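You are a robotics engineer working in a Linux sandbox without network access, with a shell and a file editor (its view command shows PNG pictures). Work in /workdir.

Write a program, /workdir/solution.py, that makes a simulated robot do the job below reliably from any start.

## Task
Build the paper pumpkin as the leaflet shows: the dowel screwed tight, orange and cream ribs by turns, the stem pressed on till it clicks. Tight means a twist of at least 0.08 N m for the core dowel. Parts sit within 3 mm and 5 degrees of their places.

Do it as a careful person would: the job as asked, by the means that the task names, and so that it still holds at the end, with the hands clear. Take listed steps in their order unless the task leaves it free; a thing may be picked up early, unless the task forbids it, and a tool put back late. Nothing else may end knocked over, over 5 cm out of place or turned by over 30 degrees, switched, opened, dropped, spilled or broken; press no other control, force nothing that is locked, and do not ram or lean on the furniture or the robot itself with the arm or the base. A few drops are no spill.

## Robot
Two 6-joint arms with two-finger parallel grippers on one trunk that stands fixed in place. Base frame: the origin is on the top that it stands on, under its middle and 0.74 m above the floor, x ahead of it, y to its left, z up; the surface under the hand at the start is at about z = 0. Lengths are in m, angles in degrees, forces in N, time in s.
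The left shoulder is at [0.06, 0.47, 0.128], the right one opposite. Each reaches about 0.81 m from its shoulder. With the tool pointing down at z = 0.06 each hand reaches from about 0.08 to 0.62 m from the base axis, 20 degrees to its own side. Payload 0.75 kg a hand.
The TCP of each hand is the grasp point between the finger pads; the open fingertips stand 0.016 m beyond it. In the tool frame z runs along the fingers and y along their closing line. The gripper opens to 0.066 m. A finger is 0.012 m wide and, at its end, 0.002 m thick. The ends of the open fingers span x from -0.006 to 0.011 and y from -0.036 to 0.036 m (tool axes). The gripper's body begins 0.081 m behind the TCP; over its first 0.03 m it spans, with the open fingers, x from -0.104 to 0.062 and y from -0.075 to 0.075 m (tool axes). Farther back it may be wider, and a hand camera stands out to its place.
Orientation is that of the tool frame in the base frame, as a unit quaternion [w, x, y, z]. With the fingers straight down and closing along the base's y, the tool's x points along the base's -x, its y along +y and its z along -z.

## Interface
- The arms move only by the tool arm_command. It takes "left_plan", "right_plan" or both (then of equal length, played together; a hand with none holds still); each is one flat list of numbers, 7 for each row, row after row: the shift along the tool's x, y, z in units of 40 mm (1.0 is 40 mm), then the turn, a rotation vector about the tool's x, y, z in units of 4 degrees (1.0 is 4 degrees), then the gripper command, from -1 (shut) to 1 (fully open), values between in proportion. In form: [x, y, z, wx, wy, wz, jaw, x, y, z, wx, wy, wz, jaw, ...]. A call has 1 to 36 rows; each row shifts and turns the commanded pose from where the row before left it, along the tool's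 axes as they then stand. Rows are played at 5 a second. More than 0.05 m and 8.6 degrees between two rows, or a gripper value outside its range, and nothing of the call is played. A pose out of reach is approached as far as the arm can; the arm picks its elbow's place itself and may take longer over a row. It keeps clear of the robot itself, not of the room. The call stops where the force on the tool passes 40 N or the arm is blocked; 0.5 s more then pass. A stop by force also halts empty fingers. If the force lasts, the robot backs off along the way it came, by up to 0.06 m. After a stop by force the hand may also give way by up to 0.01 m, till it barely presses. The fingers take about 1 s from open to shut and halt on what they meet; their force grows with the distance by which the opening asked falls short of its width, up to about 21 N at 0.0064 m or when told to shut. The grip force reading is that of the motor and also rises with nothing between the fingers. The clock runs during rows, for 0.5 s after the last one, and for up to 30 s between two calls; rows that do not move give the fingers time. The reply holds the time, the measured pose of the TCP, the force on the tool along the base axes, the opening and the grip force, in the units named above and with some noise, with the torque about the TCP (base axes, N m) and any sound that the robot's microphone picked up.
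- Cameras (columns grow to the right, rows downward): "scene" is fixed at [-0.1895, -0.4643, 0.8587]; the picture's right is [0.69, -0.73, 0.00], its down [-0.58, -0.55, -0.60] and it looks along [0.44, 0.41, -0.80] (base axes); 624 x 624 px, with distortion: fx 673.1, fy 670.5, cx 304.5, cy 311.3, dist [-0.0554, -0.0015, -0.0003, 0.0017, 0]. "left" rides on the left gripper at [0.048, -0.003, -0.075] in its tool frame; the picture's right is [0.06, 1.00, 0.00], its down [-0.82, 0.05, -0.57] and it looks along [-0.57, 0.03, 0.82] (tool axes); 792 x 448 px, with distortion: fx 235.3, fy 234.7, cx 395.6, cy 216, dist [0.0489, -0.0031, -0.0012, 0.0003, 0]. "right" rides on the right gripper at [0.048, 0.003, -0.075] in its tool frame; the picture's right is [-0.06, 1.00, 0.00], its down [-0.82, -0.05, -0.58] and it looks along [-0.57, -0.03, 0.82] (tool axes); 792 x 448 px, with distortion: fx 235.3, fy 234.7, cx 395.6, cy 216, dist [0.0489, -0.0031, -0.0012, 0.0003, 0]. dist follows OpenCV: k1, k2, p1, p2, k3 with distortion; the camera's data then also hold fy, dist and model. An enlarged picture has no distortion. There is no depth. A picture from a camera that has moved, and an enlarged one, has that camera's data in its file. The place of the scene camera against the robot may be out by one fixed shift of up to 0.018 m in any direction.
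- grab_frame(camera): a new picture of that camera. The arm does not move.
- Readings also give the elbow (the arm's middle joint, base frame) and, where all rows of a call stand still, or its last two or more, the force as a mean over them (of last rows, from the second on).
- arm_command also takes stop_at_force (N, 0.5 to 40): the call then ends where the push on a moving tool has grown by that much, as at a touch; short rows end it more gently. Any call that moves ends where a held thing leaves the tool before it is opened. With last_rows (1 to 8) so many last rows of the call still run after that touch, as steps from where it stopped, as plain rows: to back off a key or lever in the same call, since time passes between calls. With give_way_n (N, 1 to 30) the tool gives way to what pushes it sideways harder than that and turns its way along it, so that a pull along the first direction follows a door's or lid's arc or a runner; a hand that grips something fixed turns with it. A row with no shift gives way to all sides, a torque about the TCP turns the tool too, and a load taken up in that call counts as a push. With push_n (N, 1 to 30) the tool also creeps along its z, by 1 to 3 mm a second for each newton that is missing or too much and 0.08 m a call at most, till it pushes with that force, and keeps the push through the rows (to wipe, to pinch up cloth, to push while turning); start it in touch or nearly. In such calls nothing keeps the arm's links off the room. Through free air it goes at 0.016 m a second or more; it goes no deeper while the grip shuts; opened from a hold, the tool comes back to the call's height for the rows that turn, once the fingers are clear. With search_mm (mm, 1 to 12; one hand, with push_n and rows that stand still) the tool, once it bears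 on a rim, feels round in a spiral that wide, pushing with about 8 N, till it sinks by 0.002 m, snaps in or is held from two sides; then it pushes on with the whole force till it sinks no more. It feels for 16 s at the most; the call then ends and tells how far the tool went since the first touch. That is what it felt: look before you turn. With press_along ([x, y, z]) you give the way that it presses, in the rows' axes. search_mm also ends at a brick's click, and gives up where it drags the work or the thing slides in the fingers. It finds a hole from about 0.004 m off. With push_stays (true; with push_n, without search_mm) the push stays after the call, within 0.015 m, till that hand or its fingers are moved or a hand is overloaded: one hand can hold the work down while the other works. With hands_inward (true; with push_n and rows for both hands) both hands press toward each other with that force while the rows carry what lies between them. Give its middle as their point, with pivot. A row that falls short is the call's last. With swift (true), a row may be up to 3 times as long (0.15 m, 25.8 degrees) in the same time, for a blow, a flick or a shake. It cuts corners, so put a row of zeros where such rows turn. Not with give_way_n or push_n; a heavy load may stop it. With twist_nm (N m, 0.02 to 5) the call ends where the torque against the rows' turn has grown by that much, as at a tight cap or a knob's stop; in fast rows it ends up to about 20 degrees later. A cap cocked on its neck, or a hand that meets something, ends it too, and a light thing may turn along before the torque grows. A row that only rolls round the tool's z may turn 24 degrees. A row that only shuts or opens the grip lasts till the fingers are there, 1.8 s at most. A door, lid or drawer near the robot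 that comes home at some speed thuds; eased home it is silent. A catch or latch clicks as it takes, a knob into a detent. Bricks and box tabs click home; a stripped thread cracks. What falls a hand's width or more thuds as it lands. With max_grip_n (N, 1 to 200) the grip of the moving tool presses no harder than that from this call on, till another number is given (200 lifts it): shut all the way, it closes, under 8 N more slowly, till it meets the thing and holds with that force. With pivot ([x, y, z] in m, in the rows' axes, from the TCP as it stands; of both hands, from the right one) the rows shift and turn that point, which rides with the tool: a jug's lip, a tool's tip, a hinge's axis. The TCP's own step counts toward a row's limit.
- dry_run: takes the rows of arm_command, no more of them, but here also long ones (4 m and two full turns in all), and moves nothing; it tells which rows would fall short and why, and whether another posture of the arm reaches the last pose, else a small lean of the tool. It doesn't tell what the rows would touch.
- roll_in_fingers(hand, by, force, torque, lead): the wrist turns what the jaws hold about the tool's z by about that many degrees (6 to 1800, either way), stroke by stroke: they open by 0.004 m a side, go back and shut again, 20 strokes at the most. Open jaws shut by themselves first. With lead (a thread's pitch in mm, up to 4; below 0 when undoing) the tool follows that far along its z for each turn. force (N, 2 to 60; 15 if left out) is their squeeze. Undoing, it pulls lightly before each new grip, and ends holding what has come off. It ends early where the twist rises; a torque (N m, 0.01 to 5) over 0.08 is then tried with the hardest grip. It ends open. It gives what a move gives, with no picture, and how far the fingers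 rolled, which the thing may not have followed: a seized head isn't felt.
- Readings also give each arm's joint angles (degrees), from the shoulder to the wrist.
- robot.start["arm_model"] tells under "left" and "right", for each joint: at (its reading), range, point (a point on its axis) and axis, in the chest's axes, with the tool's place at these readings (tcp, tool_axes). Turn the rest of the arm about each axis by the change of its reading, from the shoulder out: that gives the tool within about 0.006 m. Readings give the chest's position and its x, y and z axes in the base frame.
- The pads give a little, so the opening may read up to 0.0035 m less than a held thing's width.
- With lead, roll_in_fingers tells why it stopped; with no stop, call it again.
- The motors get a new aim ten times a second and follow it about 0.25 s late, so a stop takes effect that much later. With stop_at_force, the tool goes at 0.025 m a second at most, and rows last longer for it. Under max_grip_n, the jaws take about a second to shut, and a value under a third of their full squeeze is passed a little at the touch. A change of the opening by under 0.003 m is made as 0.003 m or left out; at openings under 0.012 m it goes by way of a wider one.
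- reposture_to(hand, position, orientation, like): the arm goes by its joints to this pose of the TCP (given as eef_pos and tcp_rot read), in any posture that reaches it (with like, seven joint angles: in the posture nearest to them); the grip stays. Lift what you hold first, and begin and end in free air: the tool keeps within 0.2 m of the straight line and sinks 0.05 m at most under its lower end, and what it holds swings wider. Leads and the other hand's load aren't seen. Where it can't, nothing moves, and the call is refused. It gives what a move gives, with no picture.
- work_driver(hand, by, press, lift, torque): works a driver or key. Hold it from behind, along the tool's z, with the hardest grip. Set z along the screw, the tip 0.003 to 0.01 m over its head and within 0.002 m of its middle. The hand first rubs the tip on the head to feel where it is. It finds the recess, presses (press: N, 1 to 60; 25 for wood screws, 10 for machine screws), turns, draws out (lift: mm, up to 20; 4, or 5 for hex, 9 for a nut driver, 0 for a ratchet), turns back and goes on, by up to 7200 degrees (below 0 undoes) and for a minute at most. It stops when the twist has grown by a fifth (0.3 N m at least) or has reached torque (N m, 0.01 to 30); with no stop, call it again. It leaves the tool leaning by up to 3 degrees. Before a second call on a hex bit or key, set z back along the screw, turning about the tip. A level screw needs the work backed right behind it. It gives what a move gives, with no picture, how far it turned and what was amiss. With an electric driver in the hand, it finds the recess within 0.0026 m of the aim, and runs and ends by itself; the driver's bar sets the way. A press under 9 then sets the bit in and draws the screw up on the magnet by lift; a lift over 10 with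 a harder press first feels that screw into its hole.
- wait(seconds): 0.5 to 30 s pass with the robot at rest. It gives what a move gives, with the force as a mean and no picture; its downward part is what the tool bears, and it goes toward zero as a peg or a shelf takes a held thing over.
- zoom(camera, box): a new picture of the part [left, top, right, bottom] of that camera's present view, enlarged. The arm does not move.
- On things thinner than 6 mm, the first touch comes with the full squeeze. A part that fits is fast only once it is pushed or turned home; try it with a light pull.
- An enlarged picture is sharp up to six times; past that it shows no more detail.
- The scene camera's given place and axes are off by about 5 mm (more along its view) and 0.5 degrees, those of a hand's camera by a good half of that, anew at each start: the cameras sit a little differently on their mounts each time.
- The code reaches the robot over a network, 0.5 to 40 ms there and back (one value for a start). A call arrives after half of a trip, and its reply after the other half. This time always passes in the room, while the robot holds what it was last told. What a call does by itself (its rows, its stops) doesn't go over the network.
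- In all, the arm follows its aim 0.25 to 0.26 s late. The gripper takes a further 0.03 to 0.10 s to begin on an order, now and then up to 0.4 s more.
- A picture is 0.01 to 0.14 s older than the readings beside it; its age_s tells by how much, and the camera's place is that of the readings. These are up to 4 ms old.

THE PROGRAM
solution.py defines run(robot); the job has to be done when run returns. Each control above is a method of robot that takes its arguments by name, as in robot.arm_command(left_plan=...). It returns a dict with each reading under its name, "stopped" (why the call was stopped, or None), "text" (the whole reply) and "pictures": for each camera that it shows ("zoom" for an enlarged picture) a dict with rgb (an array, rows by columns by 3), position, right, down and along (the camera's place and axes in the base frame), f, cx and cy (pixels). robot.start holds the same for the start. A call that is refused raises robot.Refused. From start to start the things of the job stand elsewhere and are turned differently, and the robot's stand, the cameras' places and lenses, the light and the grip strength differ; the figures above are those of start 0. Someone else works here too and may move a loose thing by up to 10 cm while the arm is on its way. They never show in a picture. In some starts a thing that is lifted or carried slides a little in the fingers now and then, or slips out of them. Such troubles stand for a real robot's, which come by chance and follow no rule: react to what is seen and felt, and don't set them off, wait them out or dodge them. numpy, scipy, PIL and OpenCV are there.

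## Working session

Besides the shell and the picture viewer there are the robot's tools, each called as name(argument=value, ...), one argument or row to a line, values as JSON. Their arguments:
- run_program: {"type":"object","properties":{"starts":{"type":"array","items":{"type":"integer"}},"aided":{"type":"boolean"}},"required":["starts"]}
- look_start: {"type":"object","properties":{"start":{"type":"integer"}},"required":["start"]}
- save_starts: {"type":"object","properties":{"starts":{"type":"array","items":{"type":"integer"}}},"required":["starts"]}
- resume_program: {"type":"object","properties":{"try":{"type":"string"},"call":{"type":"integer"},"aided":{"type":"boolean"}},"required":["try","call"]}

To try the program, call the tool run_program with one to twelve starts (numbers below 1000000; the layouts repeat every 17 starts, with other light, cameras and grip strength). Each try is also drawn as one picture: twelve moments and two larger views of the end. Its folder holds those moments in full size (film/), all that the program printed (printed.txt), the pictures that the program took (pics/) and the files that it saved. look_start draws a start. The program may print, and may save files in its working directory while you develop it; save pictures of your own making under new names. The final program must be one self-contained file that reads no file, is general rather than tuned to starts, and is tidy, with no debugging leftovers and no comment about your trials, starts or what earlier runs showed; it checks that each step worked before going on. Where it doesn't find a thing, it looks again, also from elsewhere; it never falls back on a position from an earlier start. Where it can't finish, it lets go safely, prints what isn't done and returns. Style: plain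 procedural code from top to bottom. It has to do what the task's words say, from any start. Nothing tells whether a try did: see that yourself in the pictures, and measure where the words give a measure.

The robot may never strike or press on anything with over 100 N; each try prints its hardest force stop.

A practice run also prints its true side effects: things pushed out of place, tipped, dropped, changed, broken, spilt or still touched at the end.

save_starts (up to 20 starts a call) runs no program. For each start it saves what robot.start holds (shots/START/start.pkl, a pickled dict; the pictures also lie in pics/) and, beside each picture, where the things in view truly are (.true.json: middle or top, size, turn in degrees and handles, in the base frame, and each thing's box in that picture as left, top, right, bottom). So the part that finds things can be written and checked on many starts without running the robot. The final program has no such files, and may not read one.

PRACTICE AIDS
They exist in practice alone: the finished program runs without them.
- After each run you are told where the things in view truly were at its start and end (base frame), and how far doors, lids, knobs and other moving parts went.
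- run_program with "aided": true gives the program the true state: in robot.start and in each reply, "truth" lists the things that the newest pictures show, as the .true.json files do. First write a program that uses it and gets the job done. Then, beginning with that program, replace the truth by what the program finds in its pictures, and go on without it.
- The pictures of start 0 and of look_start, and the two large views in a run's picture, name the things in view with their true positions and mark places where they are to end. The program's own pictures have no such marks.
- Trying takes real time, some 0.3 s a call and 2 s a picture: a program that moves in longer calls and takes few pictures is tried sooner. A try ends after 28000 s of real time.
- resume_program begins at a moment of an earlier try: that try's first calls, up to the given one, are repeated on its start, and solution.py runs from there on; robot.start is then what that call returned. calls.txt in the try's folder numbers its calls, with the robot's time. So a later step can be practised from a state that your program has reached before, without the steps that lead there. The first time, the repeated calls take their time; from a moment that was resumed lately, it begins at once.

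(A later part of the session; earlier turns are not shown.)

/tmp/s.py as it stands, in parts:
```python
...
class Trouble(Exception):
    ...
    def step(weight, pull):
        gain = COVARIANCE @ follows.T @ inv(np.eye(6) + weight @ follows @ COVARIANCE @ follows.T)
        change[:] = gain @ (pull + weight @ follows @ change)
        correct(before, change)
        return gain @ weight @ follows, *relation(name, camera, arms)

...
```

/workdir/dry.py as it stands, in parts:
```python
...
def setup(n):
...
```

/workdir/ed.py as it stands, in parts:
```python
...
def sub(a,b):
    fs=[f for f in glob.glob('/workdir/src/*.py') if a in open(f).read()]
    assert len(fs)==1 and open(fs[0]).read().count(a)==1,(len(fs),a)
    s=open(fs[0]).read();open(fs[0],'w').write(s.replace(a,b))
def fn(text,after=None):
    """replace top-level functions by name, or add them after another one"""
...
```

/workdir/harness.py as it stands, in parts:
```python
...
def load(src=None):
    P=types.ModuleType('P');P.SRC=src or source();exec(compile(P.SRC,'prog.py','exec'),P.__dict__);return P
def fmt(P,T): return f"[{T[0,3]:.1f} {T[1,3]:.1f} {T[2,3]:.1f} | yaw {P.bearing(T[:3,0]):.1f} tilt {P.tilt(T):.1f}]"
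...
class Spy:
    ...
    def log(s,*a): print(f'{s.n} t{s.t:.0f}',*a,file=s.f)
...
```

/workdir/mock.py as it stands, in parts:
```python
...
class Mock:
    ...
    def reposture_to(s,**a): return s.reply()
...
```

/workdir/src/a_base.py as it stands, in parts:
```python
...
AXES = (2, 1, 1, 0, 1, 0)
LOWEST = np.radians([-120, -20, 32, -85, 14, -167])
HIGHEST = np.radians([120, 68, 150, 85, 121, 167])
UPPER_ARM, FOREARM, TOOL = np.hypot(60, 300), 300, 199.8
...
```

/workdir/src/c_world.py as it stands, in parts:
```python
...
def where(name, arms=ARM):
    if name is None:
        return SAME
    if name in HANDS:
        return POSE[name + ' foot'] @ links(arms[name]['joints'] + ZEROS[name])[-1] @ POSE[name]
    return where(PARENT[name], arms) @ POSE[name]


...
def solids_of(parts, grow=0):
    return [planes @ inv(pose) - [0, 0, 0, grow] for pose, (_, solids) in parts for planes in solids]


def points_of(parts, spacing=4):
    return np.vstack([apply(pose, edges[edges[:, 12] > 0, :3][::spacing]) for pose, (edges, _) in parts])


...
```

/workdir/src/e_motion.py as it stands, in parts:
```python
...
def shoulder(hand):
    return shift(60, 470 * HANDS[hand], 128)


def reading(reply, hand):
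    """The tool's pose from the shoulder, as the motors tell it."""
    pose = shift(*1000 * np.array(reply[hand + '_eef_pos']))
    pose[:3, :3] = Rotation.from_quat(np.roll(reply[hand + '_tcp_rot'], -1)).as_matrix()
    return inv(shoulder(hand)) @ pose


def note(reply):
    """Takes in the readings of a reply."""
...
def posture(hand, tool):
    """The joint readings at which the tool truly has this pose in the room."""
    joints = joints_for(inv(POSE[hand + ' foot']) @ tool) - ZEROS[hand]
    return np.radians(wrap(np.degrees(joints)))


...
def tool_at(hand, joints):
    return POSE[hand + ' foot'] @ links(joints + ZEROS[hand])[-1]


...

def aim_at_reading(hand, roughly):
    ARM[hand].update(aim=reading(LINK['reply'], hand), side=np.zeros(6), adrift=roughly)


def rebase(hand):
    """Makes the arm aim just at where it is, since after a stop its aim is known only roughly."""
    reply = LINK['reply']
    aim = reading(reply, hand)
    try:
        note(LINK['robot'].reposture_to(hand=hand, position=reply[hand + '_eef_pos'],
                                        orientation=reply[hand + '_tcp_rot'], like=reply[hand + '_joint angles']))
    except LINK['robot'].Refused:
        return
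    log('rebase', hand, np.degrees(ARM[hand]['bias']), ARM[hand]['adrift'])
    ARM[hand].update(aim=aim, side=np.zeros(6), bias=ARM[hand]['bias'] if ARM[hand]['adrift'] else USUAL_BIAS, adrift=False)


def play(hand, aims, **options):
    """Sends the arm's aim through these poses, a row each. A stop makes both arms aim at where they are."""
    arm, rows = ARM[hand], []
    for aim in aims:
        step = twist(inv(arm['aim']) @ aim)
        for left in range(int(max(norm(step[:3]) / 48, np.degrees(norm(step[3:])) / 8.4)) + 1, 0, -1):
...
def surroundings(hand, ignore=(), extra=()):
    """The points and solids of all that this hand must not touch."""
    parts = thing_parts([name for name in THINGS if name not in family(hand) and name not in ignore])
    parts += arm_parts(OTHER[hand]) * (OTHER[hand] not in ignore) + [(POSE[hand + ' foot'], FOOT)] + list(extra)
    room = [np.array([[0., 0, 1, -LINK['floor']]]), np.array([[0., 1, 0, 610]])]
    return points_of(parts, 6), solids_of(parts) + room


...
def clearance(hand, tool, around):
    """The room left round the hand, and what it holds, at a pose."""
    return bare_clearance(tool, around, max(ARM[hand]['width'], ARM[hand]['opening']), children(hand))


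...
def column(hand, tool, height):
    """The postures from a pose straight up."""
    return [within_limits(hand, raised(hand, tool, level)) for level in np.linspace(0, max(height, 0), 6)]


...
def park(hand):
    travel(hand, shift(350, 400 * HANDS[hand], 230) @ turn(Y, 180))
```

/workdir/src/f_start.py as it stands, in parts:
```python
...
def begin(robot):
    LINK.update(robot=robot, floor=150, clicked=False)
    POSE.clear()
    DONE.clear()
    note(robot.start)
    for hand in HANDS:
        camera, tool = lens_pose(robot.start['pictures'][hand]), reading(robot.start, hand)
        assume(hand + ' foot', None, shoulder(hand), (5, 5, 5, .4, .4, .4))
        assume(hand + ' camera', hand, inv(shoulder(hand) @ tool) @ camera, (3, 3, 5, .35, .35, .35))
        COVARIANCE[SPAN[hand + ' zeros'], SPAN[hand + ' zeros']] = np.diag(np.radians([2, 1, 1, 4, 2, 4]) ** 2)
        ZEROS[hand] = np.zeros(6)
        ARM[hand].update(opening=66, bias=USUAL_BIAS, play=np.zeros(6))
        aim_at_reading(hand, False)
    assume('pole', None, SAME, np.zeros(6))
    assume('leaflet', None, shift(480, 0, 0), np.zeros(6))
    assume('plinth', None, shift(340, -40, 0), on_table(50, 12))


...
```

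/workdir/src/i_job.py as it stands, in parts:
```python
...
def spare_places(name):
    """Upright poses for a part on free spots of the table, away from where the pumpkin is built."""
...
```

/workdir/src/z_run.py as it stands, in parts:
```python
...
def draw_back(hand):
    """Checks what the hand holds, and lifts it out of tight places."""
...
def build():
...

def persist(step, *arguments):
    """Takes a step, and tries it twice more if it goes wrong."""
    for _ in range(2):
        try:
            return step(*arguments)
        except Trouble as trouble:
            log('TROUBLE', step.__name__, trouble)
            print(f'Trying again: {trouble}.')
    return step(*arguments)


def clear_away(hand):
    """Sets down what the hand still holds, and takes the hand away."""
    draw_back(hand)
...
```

```bash
cd /workdir && cat harness.py | head -120; cat sol_mix.py; cat build.py; ls runs | tail -14
```

```text
"""development harness: builds the program from src/, logs and draws"""
import os
for k in('OMP_NUM_THREADS','OPENBLAS_NUM_THREADS'):os.environ[k]='1'
import sys,glob,types,pickle,time,copy,traceback,numpy as np,cv2
cv2.setNumThreads(1)
np.set_printoptions(precision=2,suppress=True,linewidth=200)
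def source(): return ''.join(open(f).read() for f in sorted(glob.glob('/workdir/src/*.py')))
def load(src=None):
    P=types.ModuleType('P');P.SRC=src or source();exec(compile(P.SRC,'prog.py','exec'),P.__dict__);return P
def fmt(P,T): return f"[{T[0,3]:.1f} {T[1,3]:.1f} {T[2,3]:.1f} | yaw {P.bearing(T[:3,0]):.1f} tilt {P.tilt(T):.1f}]"
def tw(P,T): t=P.twist(T);return np.r_[t[:3],np.degrees(t[3:])]
def state(P): return copy.deepcopy(dict(HOME=P.HOME,PLACE=P.PLACE,LAST_SEEN=P.LAST_SEEN,DONE=P.DONE,POSE=P.POSE,PARENT=P.PARENT,ZEROS=P.ZEROS,ARM=P.ARM,COV=P.COVARIANCE,LINK={k:v for k,v in P.LINK.items() if k!='robot'},rng=P.RANDOM.bit_generator.state))
def restore(P,s):
    s=copy.deepcopy(s)
    for k in('HOME','POSE','PARENT','ZEROS','ARM','PLACE','LAST_SEEN','DONE'): getattr(P,k).clear();getattr(P,k).update(s.get(k,()))
    n=min(len(s['COV']),len(P.COVARIANCE));P.COVARIANCE[:]=0;P.COVARIANCE[:n,:n]=s['COV'][:n,:n];P.LINK.update(s['LINK']);P.RANDOM.bit_generator.state=s['rng']
def base(p): return np.clip(p['rgb'][...,::-1]*(215/np.percentile(p['rgb'],97)),0,255).astype(np.uint8).copy()
def dots(P,p,name,im,col,most=400):
    E=P.outline_in(p,name,most);V=P.inv(P.where(p['camera'],p['arms']))@P.where(name,p['arms'])
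    for u in P.pixels(p,P.apply(V,E[:,:3])): cv2.circle(im,(int(u[0]*16),int(u[1]*16)),10,col,-1,cv2.LINE_AA,4)
    return len(E)
class Spy:
    def __init__(s,robot,P,n=0): s.r=robot;s.P=P;s.n=n;s.start=robot.start;s.Refused=robot.Refused;s.t=0;s.truth={};s.f=open('log.txt','w',buffering=1);s.last=None
    def log(s,*a): print(f'{s.n} t{s.t:.0f}',*a,file=s.f)
    def __getattr__(s,name):
        def f(**a):
            s.n+=1
            try: r=getattr(s.r,name)(**a)
            except Exception as e: s.log('REFUSED',name,e);raise
            s.t=r.get('time',s.t);s.last=r
            if r.get('truth'): s.truth=r['truth']
            if name!='zoom':
                x=[l for l in r['text'].split('\n') if not l.startswith(('time:','left_','right_','chest ','left joints','right joints'))]
                if x: s.log('TEXT',name,' / '.join(x))
            return r
        return f
def attach(robot,n=0):
    P=load();open('prog.py','w').write(P.SRC);R=Spy(robot,P,n);P.log=R.log;P.fmt=lambda T:fmt(P,T);P.tw=lambda T:tw(P,T)
    for d in('k',):os.makedirs(d,exist_ok=True)
    ph,trk=P.photograph,P.fit
    def photograph(*a,**k):
        p=ph(*a,**k);p['id']=R.n
        pickle.dump(({k:p[k] for k in('f','cx','cy','eye','arms')},cv2.imencode('.jpg',p['rgb'],[1,96,cv2.IMWRITE_JPEG_SAMPLING_FACTOR,cv2.IMWRITE_JPEG_SAMPLING_FACTOR_444])[1],state(P)),open(f'k/p{R.n}.pkl','wb'));return p
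    def fit(names,pics,searched):
        p,name=pics[0],names[0];T=P.POSE[name];t=time.process_time();q=trk(names,pics,searched)
        R.log('track',p['id'],p['eye'],name,f'{q:.2f}',len(searched),tw(P,P.inv(T)@P.POSE[name]),f'{time.process_time()-t:.1f}s');return q
    P.photograph,P.fit=photograph,fit
    def mark(tag):
        R.log('MARK',tag);pickle.dump((state(P),R.start),open(f'k/m{R.n}.pkl','wb'))
    P.mark=mark
    return P,R
def resume(robot,run,n):
    P,R=attach(robot,n);s,R.start=pickle.load(open(f'/workdir/runs/{run}/k/m{n}.pkl','rb'));restore(P,s);P.LINK['robot']=R;return P,R
def picture(P,run,n,st=True):
    p,j,s=pickle.load(open(glob.glob(f'/workdir/runs/{run}/k/p{n}.pkl')[0],'rb'))
    if st:restore(P,s)
    p['rgb']=cv2.imdecode(j,1);p['id']=n;p.setdefault('eye',p.get('hand'));return P.develop(p)
def report(P):
    for h in P.HANDS: P.log(h,'zeros',np.degrees(P.ZEROS[h]),'foot',tw(P,P.inv(P.shoulder(h))@P.POSE[h+' foot']),'cam',P.POSE[h+' camera'][:3,3],'sd',np.sqrt(np.diag(P.COVARIANCE)[P.SPAN[h+' camera']][:3]))
    for n in P.THINGS[:-2]:
        if n in P.POSE and not(P.KIND[n]=='rib' and 'rack' in str(P.PARENT[n])): P.log(n,P.PARENT[n],fmt(P,P.where(n)))
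def into(P,g): g.update({k:v for k,v in P.__dict__.items() if k!='run' and k[0]!='_'})
def truth(R,key,near=None):
    c=[t for t in R.truth if key in t['name']]
    if near is not None and c: c=[min(c,key=lambda t:np.linalg.norm(np.array(t['centre'])*1e3-near))]
    return [([round(1e3*x) for x in t['centre']],t['yaw'],t['tilt']) for t in c]
def adopt(P):
    for h in P.HANDS:
        a=P.ARM[h];q=a['joints'];w=P.joints_for(a['aim']);a.update(goal=q,wish=q+P.softness(q)[0],bias=w-q-P.softness(q)[0],slack=np.zeros(6))
import sys;sys.path.insert(0,'/workdir')
from harness import *
def run(robot):
    P,R=attach(robot);n=int(os.getcwd().split('start')[-1]);rng=np.random.default_rng(n)
    if n>=900000:   # practice only: drop parts on purpose to try the recovery
        P.STEPS[:]=[[[['cream rib 1'],['orange rib 1']],[['orange rib 1'],['cream rib 1']],[['dowel'],['cream rib 1']]][n%3][k] for k in(0,1)];P.straighten_leaves=lambda:None
        put,dropped,groups=P.put_in,set(),list(P.STEPS);build=P.build
        def put_in(hand,name,depth):
            if name in dropped: return put(hand,name,depth)
            dropped.add(name);P.watch(P.OTHER[hand],name);f=rng.uniform(0,.8);a=P.where(hand);b=P.where('plinth')@P.PLACE[name]@P.shift(0,0,40)@P.inv(P.POSE[name])
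            T=P.tool_at(hand,P.posture(hand,a)*(1-f)+P.posture(hand,b)*f)
            for h in range(0,200,10):
                if P.clearance(hand,P.raised(hand,T,h),P.surroundings(hand))>10:break
            P.travel(hand,P.raised(hand,T,h));R.log('DROP',name,round(f,2),h);P.set_jaws(hand,P.ARM[hand]['grip']+8);P.set_jaws(hand,0);raise P.Trouble('dropped')
        def b():
            for g in groups:
                P.STEPS[:]=[g]
                try: build()
                except P.Trouble as e:
                    R.log('FAILED',g,e)
                    for h in P.HANDS:P.clear_away(h)
        hunt=P.hunt;cnt={}
        def h2(name,places):
            cnt[name]=cnt.get(name,0)+1
            if cnt[name]>3 or R.t>900: raise P.Trouble('enough')
            try: return hunt(name,places)
            except P.Trouble: cnt[name]=9;raise
        P.put_in,P.build,P.hunt=put_in,b,h2
    try: P.run(R)
    except Exception: R.log(traceback.format_exc())
    report(P)
"""writes the final, self-contained program: python3 build.py [out]"""
import sys,re,harness
L=[l for l in harness.source().split('\n') if not(re.match(r'\s*((if .*|else): )?(log|mark)\(',l) or l.endswith('# log'))]
s=re.sub(r'\n{4,}','\n\n\n','\n'.join(L)).rstrip('\n')+'\n';compile(s,'s','exec')
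assert not re.search(r'(?<![\w.])(log|mark|tw|fmt)\(',s)
open(sys.argv[1] if len(sys.argv)>1 else '/workdir/solution.py','w').write(s);print(len(s.split('\n')),'lines; longest',max(map(len,s.split('\n'))))
dry_11
dry_12
dry_13
dry_14
dry_15
dry_16
dry_2
dry_3
dry_4
dry_5
dry_6
dry_7
dry_8
dry_9
```

```bash
cd /workdir && cat ed.py lg.py st.py dry.py dryall.sh | head -150; ls shots
```

```text
import glob,re
def sub(a,b):
    fs=[f for f in glob.glob('/workdir/src/*.py') if a in open(f).read()]
    assert len(fs)==1 and open(fs[0]).read().count(a)==1,(len(fs),a)
    s=open(fs[0]).read();open(fs[0],'w').write(s.replace(a,b))
def fn(text,after=None):
    """replace top-level functions by name, or add them after another one"""
    for t in re.split(r'\n\n\n(?=def )',text.strip('\n')):
        name=re.match(r'def (\w+)',t)[1]
        for key in(name,after):
            pat=re.compile(r'^def %s\(.*?(?=\n\n\n|\n*\Z)'%key,re.S|re.M)
            fs=[f for f in glob.glob('/workdir/src/*.py') if pat.search(open(f).read())]
            if fs:
                s=open(fs[0]).read();open(fs[0],'w').write(pat.sub(lambda m:t if key==name else m[0]+'\n\n\n'+t,s,1));break
        else: raise Exception('where to put '+name)
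        after=name
def rm(name):
    pat=re.compile(r'^def %s\(.*?(\n\n\n|\Z)'%name,re.S|re.M)
    for f in glob.glob('/workdir/src/*.py'): s=open(f).read();open(f,'w').write(pat.sub('',s,1))
# lg.py run [from] [to] : compact log; env T=1 also shows tracks
import sys,re,glob,os
for d in sorted(glob.glob('/workdir/runs/'+sys.argv[1])):
    print('==',d.split('/')[-1]);a=int(sys.argv[2]) if len(sys.argv)>2 else 0;b=int(sys.argv[3]) if len(sys.argv)>3 else 1e9
    L=open(d+'/log.txt').read().split('\n');n=0;tr=[];ids=[]
    if a<0: a+=max(int(m[1]) for l in L if (m:=re.match(r'(\d+) t\d',l)))
    def flush():
        if tr: print('   ',' '.join(tr) if os.environ.get('T') or len(tr)<6 else ','.join(dict.fromkeys(ids))+f' ({len(tr)}) .. '+' '.join(t.split(':')[-1] for t in tr[-2:]))
        tr.clear();ids.clear()
    for l in L:
        m=re.match(r'(\d+) t\d+ ',l)
        if m:n=int(m[1])
        if not a<=n<=b or not l.strip() or l.strip()[0] in'~^':continue
        m=re.match(r'\d+ t\d+ track (\d+) (\w)\w+ (.*?) (none|[\d.]+) \d+ \[',l)
        if m: tr.append(f"{m[1]+m[2]+':' if not tr or m[1]!=last else ''}{m[3][:2]}{m[4][2:] if m[4][0]=='0' else m[4][0]}");last=m[1];ids.append(m[1]+m[2]);continue
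        l=re.sub(r'( / )?(hardest press[^/]*|stops so far: \d+(, the hardest at \d+ N)?|; the commanded pose is now the measured one| \(the readings are from after the stop\))','',l)
        if l.endswith('arm_command ') or ' zeros ' in l:continue
        flush()
        l=re.sub(r'(\d\.\d)\d+',r'\1',l);l=re.sub(r' +',' ',l).replace('[ ','[').replace(' ]',']').replace('. ',' ').replace('.]',']')
        print(re.sub(r' t\d+ ',' ',l,count=1)[:200])
    flush()
import sys,glob,re
for d in sorted(glob.glob('/workdir/runs/'+sys.argv[1])):
    out=[];h=[];m=0;ho=0
    for l in open(d+'/log.txt'):
        if re.match(r'\d+ t\d+ miss',l):m+=1
        if re.match(r'\d+ t\d+ hover',l):ho+=1
        if (x:=re.match(r'\d+ t\d+ in (\[.*?\])',l)):h.append(x[1])
        if (x:=re.search(r'(RESULT|TROUBLE) (\w)(\w)',l)): out.append(f"{x[2]+x[3]}:{m}/{len(set(h))}{'+'*ho}{'!' if x[1][0]=='T' else ''}");h=[];m=ho=0
    print(d.split('_')[-1],' '.join(out))
"""planning dry run on the true layouts: dry.py starts..."""
from mock import *
import json
def layout(P,n):
    T={}
    for f in glob.glob(f'/workdir/shots/{n}/pics/*.true.json'):
        for t in json.load(open(f))['things']: T[t['name'],tuple(t['centre'])]=t
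    g=lambda k:[t for t in T.values() if k in t['name']];c=lambda t:np.array(t['centre'])*1e3
    t=g('plinth')[0];P.POSE['plinth']=P.shift(*c(t)[:2],0)@P.turn(P.Z,t['yaw'])
    for h,k in(('left','orange'),('right','cream')):
        P.stock_rack(h);r=g(k);P.POSE[h+' rack']=P.shift(*np.mean([c(t) for t in r],0)[:2],0)@P.turn(P.Z,r[0]['yaw'])@P.shift(-52*P.HANDS[h],0,0)
    racks=P.solids_of(P.thing_parts(['left rack','right rack']));out={}
    for name,t,mid in[('crown',g('crown')[0],(0,0,4)),('stem',g('stem')[0],(0,0,17))]+[(l,t,(28,0,4)) for l,t in zip(P.LEAVES,g('pumpkin leaf'))]:
        C=[P.shift(*c(t))@P.turn(P.Z,a)@P.turn(P.Y,t['tilt'])@P.turn(P.Z,t['yaw']-a)@P.shift(*-np.array(mid)) for a in range(0,360,15)]
        if name=='stem' and t['tilt']>45: C=[min(C,key=lambda T:abs(P.wrap(P.bearing(T[:,2])-{0:-110,9:-30}[n])))]
        out[name]=max(C,key=lambda T:P.distance(P.points_of([(T,P.SHAPES[P.KIND[name]])],1),racks+[np.array([[0,0,1.,0]])]))
    return out
def setup(n):
    m=Mock(n);P,R=attach(m);P.begin(R);P.LINK['floor']=0;true=layout(P,n);rng=np.random.default_rng(n+int(os.environ.get('SEED',0)))
    for h in P.HANDS: P.ZEROS[h]=np.radians(rng.normal(0,[1.3,.5,.4,3.5,2,3.5]));P.POSE[h+' foot']=P.POSE[h+' foot']@P.shift(*rng.normal(0,3,3))
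    P.assume('leaflet',None,P.shift(P.points_of(P.thing_parts(['left rack','right rack']))[:,0].max()+20,0,0),np.zeros(6))
    for k,T in true.items():P.assume(k,None,T,np.zeros(6))
    P.softness=lambda *a:(np.zeros(6),np.zeros(6))
    P.USUAL_BIAS[:]=0
    P.place_leaflet();P.LINK['spot']=P.work_spot();P.photograph=lambda *a,**k:None;P.refit=P.survey=P.holding=lambda *a,**k:True;P.mark=lambda *a:None
    fg=P.forget;old={}
    def forget(k): old[k]=P.where(k);fg(k)
    def find(names,places=()):
        for k in names: T=old[k];P.assume(k,None,P.shift(*T[:2,3],18*(P.distance(np.r_[T[:2,3],9][None],P.solids_of(P.thing_parts(['right rack'])))<0))@P.turn(P.Z,P.bearing(T[:,0])),np.zeros(6))
    P.forget,P.find=forget,find
    ac=m.arm_command
    def arm_command(**a):
        r=ac(**a)
        if 'twist_nm' in a and len(a.get('left_plan',a.get('right_plan')))<200: r.update(stopped='x',text='torque grew');P.POSE['dowel'][2,3]=20
        return r
    m.arm_command=arm_command
    return m,P,R
if __name__=='__main__':
  for n in map(int,sys.argv[1:]):
    os.makedirs(f'/workdir/runs/dry_{n}',exist_ok=True);os.chdir(f'/workdir/runs/dry_{n}');t=time.process_time()
    try:
        m,P,R=setup(n)
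        for h in P.HANDS:P.park(h)
        P.build()
        for l in P.LEAVES: P.POSE[l]=P.POSE[l]@P.turn(P.Z,4);P.turn_leaf(l,0)
        for h in P.HANDS:P.park(h)
        print(n,'ok',round(m.t),'cpu',round(time.process_time()-t),P.where('plinth')[:2,3].round(),flush=True)
    except Exception as e: print(n,repr(e),[f'{f.name}:{f.lineno}' for f in traceback.extract_tb(e.__traceback__)[1:]],flush=True)
cd /workdir; (timeout 560 python3 dry.py 0 1 2 3 4 5 6 7 8 > /tmp/d1 2>&1 & timeout 560 python3 dry.py 9 10 11 12 13 14 15 16 > /tmp/d2 2>&1; wait; cat /tmp/d1 /tmp/d2 | uniq)
0
1
10
11
12
13
14
15
16
2
3
4
5
6
7
8
9
900000
```

```bash
cd /workdir && ls -d runs/046*; d=$(ls -d runs/046*900000); python3 lg.py "046*900000" 0 60 | head -40; head -30 $d/calls.txt | cut -c1-150; python3 - <<'E'
import pickle,glob
for n in ['900000','0','1','2','3']:
    s=pickle.load(open(f'/workdir/shots/{n}/start.pkl','rb'))
    print(n,s['left_eef_pos'],s['left_joint angles'],s['right_joint angles'])
print([(j['at'],j['range']) for j in s['arm_model']['left']['joints']] if 'joints' in s['arm_model']['left'] else s['arm_model']['left'])
E
```

```text
runs/046_start108
runs/046_start111
runs/046_start112
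runs/046_start900000
runs/046_start900001
runs/046_start900002
runs/046_start900003
runs/046_start900004
runs/046_start900005
runs/046_start900006
== 046_start900000
    3l:pl61 5l:pl88 7l:pl79
8 rebase left [0.4 -1.2 1.3 0.2 -1.8 0.3] False
    10l,12l (8) .. le45 le81
14 TEXT arm_command / stopped in row 8 (left hand): the arm was blocked
14 TROUBLE calibrate the left arm was stopped
15 TEXT reposture_to 
15 rebase left [0.3 -0.6 0.7 0.7 -1.2 0.2] True
15 TROUBLE calibrate the left hand has no free way
15 GIVE UP Traceback (most recent call last):
 File "prog.py", line 1874, in run
 persist(calibrate, hand)
 File "prog.py", line 1857, in persist
 return step(*arguments)
 File "prog.py", line 932, in calibrate
 travel(hand, telling_view(hand, known, min(1, .15 + .25 * good)), 40)
 File "prog.py", line 791, in travel
 raise Trouble(f'the {hand} hand has no free way')
P.Trouble: the left hand has no free way
16 TROUBLE clear_away the left hand has no free way
17 TROUBLE clear_away the left hand has no free way
19 TEXT reposture_to 
19 rebase right [0.0 0.5 -0.3 -0.0 -0.0 -0] True
20 plinth None [251.8 -37.5 0.0 | yaw 3.4 tilt 0.0]
20 left rack None [305.8 199.8 0.0 | yaw -92.7 tilt 0.0]
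20 dowel left rack [353.5 257.6 4.0 | yaw -92.7 tilt 0.0]
1 1.9 s arm_command
2 4.0 s arm_command
3 4.0 s zoom
4 6.3 s arm_command
5 6.3 s zoom
6 8.8 s arm_command
7 8.8 s zoom
8 10.8 s reposture_to
9 14.6 s arm_command
10 14.6 s zoom
11 17.6 s arm_command
12 17.6 s zoom
13 26.4 s arm_command
14 29.0 s arm_command
15 30.1 s reposture_to
16 35.8 s arm_command
17 39.6 s arm_command
18 43.3 s arm_command
19 45.6 s reposture_to
20 46.6 s arm_command
900000 [0.2904, -0.0111, 0.2057] [64.4, 52.0, 0.0, 10.3, 0.1, 119.2, 64.3] [24.4, -11.8, 0.0, 83.3, 0.2, 109.0, 24.8]
0 [0.3526, 0.0361, 0.2138] [56.0, 41.7, 0.0, 28.5, -0.1, 110.7, 55.9] [18.0, -2.4, 0.0, 86.5, -0.1, 96.5, 17.8]
1 [0.29, -0.01, 0.2159] [64.4, 49.0, 0.0, 14.0, 0.0, 117.2, 64.3] [14.2, -4.5, 0.0, 90.8, 0.1, 94.3, 14.1]
2 [0.2899, -0.0076, 0.2142] [64.3, 47.5, 0.0, 17.5, 0.0, 115.9, 64.2] [36.3, -9.9, 0.0, 79.7, 0.2, 110.6, 36.1]
3 [0.2898, 0.0115, 0.2146] [63.4, 36.6, 0.0, 37.7, 0.1, 106.5, 63.2] [37.0, -8.0, 0.0, 86.3, 0.1, 102.2, 37.2]
{'at': [63.35, 36.62, 0.0, 37.71, 0.06, 106.49, 63.17], 'range': [[-175.0, 175.0], [-104.0, 70.0], [0.0, 0.0], [2.0, 178.0], [-175.0, 175.0], [-105.0, 126.0], [-175.0, 175.0]], 'point': [[0.06, 0.47, -0.048], [0.06, 0.47, 0.0], [0.06, 0.47, 0.0], [0.1617, 0.2673, 0.2053], [0.2481, 0.0952, 0.2593], [0.2913, 0.0092, 0.2863], [0.2905, 0.0104, 0.1816]], 'axis': [[0.0, 0.0, -1.0], [0.8938, 0.4485, 0.0], [0.0, 0.0, 0.0], [0.8938, 0.4485, 0.0], [-0.4319, 0.8606, -0.2701], [0.8939, 0.4483, -0.001], [0.0073, -0.0123, 0.9999]], 'slides': [False, False, False, False, False, False, False], 'tcp': [0.2899, 0.0116, 0.0866], 'tool_axes': [[-1.0, 0.0026, 0.0065], [0.0026, 0.9999, 0.0123], [-0.0065, 0.0123, -0.9999]]}
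```

```bash
cd /workdir && cp -r src src_old7 && python3 - <<'E'
from ed import *
fn('''
def rebase(hand):
    """Makes the arm aim just at where it is, since after a stop its aim is known only roughly.

    An arm that is stretched out is also drawn in, with its elbow bent upward."""
    reply = LINK['reply']
    aim, like = reading(reply, hand), list(reply[hand + '_joint angles'])
    if like[3] < 25:
        aim[:2, 3], like[3] = .92 * aim[:2, 3], 55
    try:
        note(LINK['robot'].reposture_to(hand=hand, position=((shoulder(hand) @ aim)[:3, 3] / 1000).tolist(),
                                        orientation=reply[hand + '_tcp_rot'], like=like))
    except LINK['robot'].Refused:
        return
    log('rebase', hand, np.degrees(ARM[hand]['bias']), ARM[hand]['adrift'], LINK['reply'][hand + '_joint angles'][3])
    bias = ARM[hand]['bias'] if ARM[hand]['adrift'] else USUAL_BIAS
    ARM[hand].update(aim=aim, side=np.zeros(6), bias=bias, adrift=False)
''')
sub("        aim_at_reading(hand, False)\n","        lose_aim(hand)\n")
fn('''
def aim_at_reading(hand):
    ARM[hand].update(aim=reading(LINK['reply'], hand), side=np.zeros(6), adrift=True)
''')
import glob,re
for f in glob.glob('src/*.py'):
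    s=open(f).read();s=re.sub(r'aim_at_reading\((\w+), True\)',r'aim_at_reading(\1)',s).replace('lose_aim','aim_at_reading');open(f,'w').write(s)
sub("LOWEST = np.radians([-120,","LOWEST = np.radians([-88,")
sub("HIGHEST = np.radians([120,","HIGHEST = np.radians([88,")
E
grep -n "aim_at_reading" src/*.py; cat > /tmp/sp.py <<'E'
import sys;sys.path.insert(0,'/workdir')
from dry import *
for n in range(17):
    os.chdir(f'/workdir/runs/dry_{n}');m,P,R=setup(n)
    print(n,P.LINK['spot'],{tuple(p[:2,3].astype(int).tolist()) for p in P.spare_places('crown')},[P.where(k)[:2,3].round().astype(int).tolist() for k in('crown','leaf 1','leaf 2','stem')])
E
python3 /tmp/sp.py; cat mock.py
```

```text
src/e_motion.py:59:def aim_at_reading(hand):
src/e_motion.py:94:                aim_at_reading(side)
src/e_motion.py:99:            aim_at_reading(hand)
src/e_motion.py:103:                aim_at_reading(hand)
src/f_start.py:19:        aim_at_reading(hand)
0 [215   0] {(60, -180), (60, 180)} [[229, 55], [188, -339], [402, -325], [499, -420]]
1 [215 -10] {(60, -180), (60, 180)} [[240, 308], [242, -417], [318, -330], [482, -390]]
2 [215   0] {(60, -180), (60, 180)} [[421, 56], [213, -385], [323, -325], [413, -429]]
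3 [215   0] {(60, -180), (60, 180)} [[402, 324], [191, -358], [323, -325], [396, -428]]
4 [215   0] {(60, -180), (60, 180)} [[203, 169], [123, -344], [292, -320], [379, -417]]
5 [215  -5] {(60, -180), (60, 180)} [[176, 243], [209, -350], [341, -334], [450, -360]]
6 [215   5] {(60, -180), (60, 180)} [[180, 130], [286, -455], [333, -332], [487, -362]]
7 [215 -10] {(60, -180), (60, 180)} [[202, 317], [250, -370], [300, -331], [359, -454]]
8 [215   0] {(60, -180), (60, 180)} [[211, 31], [247, -421], [380, -322], [437, -437]]
9 [215   0] {(60, -180), (60, 180)} [[449, 65], [263, -427], [353, -326], [475, -399]]
10 [215   0] {(60, -180), (60, 180)} [[193, 177], [235, -374], [394, -331], [427, -423]]
11 [215   0] {(60, -180), (60, 180)} [[443, -6], [165, -370], [359, -324], [363, -446]]
12 [215   0] {(60, -180), (60, 180)} [[273, 66], [183, -360], [312, -333], [383, -341]]
13 [215   0] {(60, -180), (60, 180)} [[168, 96], [270, -430], [318, -330], [478, -404]]
14 [215   0] {(60, -160), (60, 180)} [[314, 78], [220, -446], [301, -327], [395, -359]]
15 [215   5] {(60, -180), (60, 180)} [[195, 19], [279, -335], [349, -328], [553, -296]]
16 [215   0] {(60, -180), (60, 180)} [[177, 195], [181, -364], [342, -340], [386, -371]]
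"""kinematic mock robot for dry runs: python3 mock.py runs solution.py in /tmp/mock"""
from harness import *
class Mock:
    class Refused(Exception):pass
    def __init__(s,start=0):
        s.K=K=load();s.start=pickle.load(open(f'/workdir/shots/{start}/start.pkl','rb'));s.T={h:K.reading(s.start,h) for h in K.HANDS};s.w=dict(left=66,right=66);s.t=0;s.stop=lambda h:0;s.each=lambda h,q:0
    def reply(s,text=''):
        K=s.K;r=dict(time=s.t,text=text,stopped=None,pictures={})
        for h in K.HANDS:
            T=K.shoulder(h)@s.T[h]
            r.update({h+'_eef_pos':T[:3,3]/1e3,h+'_tcp_rot':np.roll(K.Rotation.from_matrix(T[:3,:3]).as_quat(),1),h+'_gripper_width':s.w[h]/1e3,h+'_ft_force':[0,0,0],h+'_ft_torque':[0,0,0],h+'_joint angles':[0]*7,h+'_grip_force':0})
        return r
    def arm_command(s,**a):
        K=s.K;text=''
        for h in K.HANDS:
            if h+'_plan' not in a:continue
            rows=np.reshape(a[h+'_plan'],(-1,7));assert len(rows)<=36
            for r in rows:
                assert K.norm(r[:3])*40<=50 and K.norm(r[3:6])*4<=(24 if not abs(r[:5]).any() else 8.6)
                s.T[h]=s.T[h]@K.motion(np.r_[r[:3]*40,np.radians(r[3:6]*4)]);q=K.joints_for(s.T[h]);d=np.degrees(q);s.w[h]=max((r[6]+1)*33,s.stop(h));s.each(h,q)
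                if d[2]<28.5 or d[2]>153 or d[4]>127 or abs(d[5])>175: text='out of reach '+str(d.round())
        s.t+=.5+.2*len(rows);return s.reply(text)
    def reposture_to(s,**a): return s.reply()
    def wait(s,seconds): return s.reply()
if __name__=='__main__':
    os.makedirs('/tmp/mock',exist_ok=True);os.chdir('/tmp/mock');import runpy;m=Mock();runpy.run_path('/workdir/solution.py')['run'](m);print('ok',m.t)
```

```bash
cd /workdir && python3 - <<'E'
from ed import *
sub("LOWEST = np.radians([-88,","LOWEST = np.radians([-120,")
sub("HIGHEST = np.radians([88,","HIGHEST = np.radians([120,")
sub('''    room = [np.array([[0., 0, 1, -LINK['floor']]]), np.array([[0., 1, 0, 610]])]
    return points_of(parts, 6), solids_of(parts) + room''','''    table, wall = [[0, 0, 1, -LINK['floor']]], [[0, 1, 0, 610]]
    behind_pole = [[1, 0, 0, -35], [0, HANDS[hand], 0, -25]]
    return points_of(parts, 6), solids_of(parts) + [np.array(planes, float) for planes in (table, wall, behind_pole)]''')
fn('''
def persist(step, *arguments):
    """Takes a step, and tries it twice more if it goes wrong."""
    for _ in range(2):
        try:
            return step(*arguments)
        except Trouble as trouble:
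            log('TROUBLE', step.__name__, trouble)
            print(f'Trying again: {trouble}.')
            for hand in HANDS:
                draw_back(hand)
    return step(*arguments)
''')
E
sed -i "s/h+'_joint angles':\[0\]\*7/h+'_joint angles':[50]*7/" mock.py; cat sol_full.py; cp sol_full.py solution.py; timeout 250 python3 dry.py 1 9
```

```text
import sys;sys.path.insert(0,'/workdir')
from harness import *
def run(robot):
    P,R=attach(robot)
    try: P.run(R)
    except Exception: R.log(traceback.format_exc())
    report(P)
1 Trouble('the left arm fell short') ['park:859', 'travel:798', 'drive:714', 'play:697']
Trying again: the left hand has no free way.
Trying again: the left hand has no free way.
Trying again: the left hand has no free way.
Trying again: the left hand has no free way.
Trying again: the left hand has no free way.
Trying again: the left hand has no free way.
Trying again: the left hand has no free way.
Trying again: the left hand has no free way.
Trying again: the left hand has no free way.
9 Trouble('the left hand has no free way') ['build:1842', 'mount:1781', 'put_in:1618', 'travel:797']
```

```bash
cd /workdir && sed -i "s/    def reposture_to(s,\*\*a): return s.reply()/    def reposture_to(s,hand,position,**a): s.T[hand]=s.T[hand].copy();s.T[hand][:3,3]=np.array(position)*1e3-s.K.shoulder(hand)[:3,3];return s.reply()/" mock.py; python3 lg.py dry_9 | grep -v rebase | tail -22 | head -12; cat > /tmp/d.py <<'E'
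import sys;sys.path.insert(0,'/workdir')
from dry import *
os.chdir('/workdir/runs/dry_9');m,P,R=setup(9)
tr=P.travel
def travel(h,T,*a):
    try: tr(h,T,*a)
    except P.Trouble:
        A=P.surroundings(h)
        for X in(P.where(h),T):
            print(fmt(P,X),np.degrees(P.posture(h,X)),[round(P.clearance(h,P.tool_at(h,P.column(h,X,z)[-1]),A)) for z in range(0,300,40)],[round(P.clearance(h,P.tool_at(h,P.column(h,X,z)[-1]),(A[0],A[1][:-1]))) for z in range(0,300,40)])
        print(fmt(P,P.where(P.OTHER[h])));sys.exit()
P.travel=travel
for h in P.HANDS:P.park(h)
P.build()
E
timeout 400 python3 /tmp/d.py
```

```text
48 stroke [0 0 20 0 0 0] [215.0 0.0 0.0 | yaw -88.0 tilt 0.0] [0 0 0]
51 TEXT reposture_to 
53 TEXT reposture_to 
54 plan orange rib 1 left [46.7 -0 94 0 180 0] [-53 8 103 -2 67 38]
57 miss [0 -0 -0]
58 taken orange rib 1 0.0 [0 0 0 0 0 -0]
60 TROUBLE orange rib 1 the left hand has no free way
68 in [-0.2 0.3 19.3] [-0.2 0.3 8.8] 0
69 seat [-0 -0 -1] [-0 0 0] [0 0 0]
71 RESULT orange rib 1 True [-0 -0 -1 0 0 0]
71 plan orange rib 2 left [46.7 -0 94 0 180 0] [-48 12 97 -2 69 43]
74 miss [0 -0 -0]
[287.0 164.2 140.0 | yaw 90.0 tilt 180.0] [-52.59   5.93  99.89  -2.3   72.44  37.95] [15, 40, 40, 40, 60, 60, 60, 60] [15, 40, 40, 40, 60, 60, 60, 60]
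[154.2 -22.1 152.3 | yaw 20.0 tilt 180.0] [-78.28  29.79  61.68  -2.3   86.79  82.26] [8, 8, 8, 5, 1, -3, -3, 0] [17, 17, 18, 18, 9, 11, 13, 16]
[242.4 -236.4 191.1 | yaw -151.2 tilt 118.3]
```

```bash
cd /workdir && python3 - <<'E'
from ed import *
sub("behind_pole = [[1, 0, 0, -35], [0, HANDS[hand], 0, -25]]","behind_pole = [[1, 0, 0, -8], [0, HANDS[hand], 0, 0]]")
E
sh dryall.sh
```

```text
0 ok 577 cpu 40 [215.   0.]
1 ok 547 cpu 39 [215. -10.]
2 ok 549 cpu 43 [215.   0.]
3 ok 554 cpu 32 [215.   0.]
4 ok 527 cpu 30 [215.   0.]
5 ok 558 cpu 29 [215.  -5.]
6 ok 565 cpu 26 [215.   5.]
7 ok 546 cpu 24 [215. -10.]
8 ok 570 cpu 32 [215.   0.]
9 ok 543 cpu 51 [215.   0.]
10 ok 542 cpu 43 [215.   0.]
11 ok 536 cpu 34 [215.   0.]
12 ok 577 cpu 49 [215.   0.]
13 ok 557 cpu 31 [215.   0.]
14 ok 577 cpu 33 [215.   0.]
15 ok 566 cpu 25 [215.   5.]
16 ok 567 cpu 23 [215.   0.]
```

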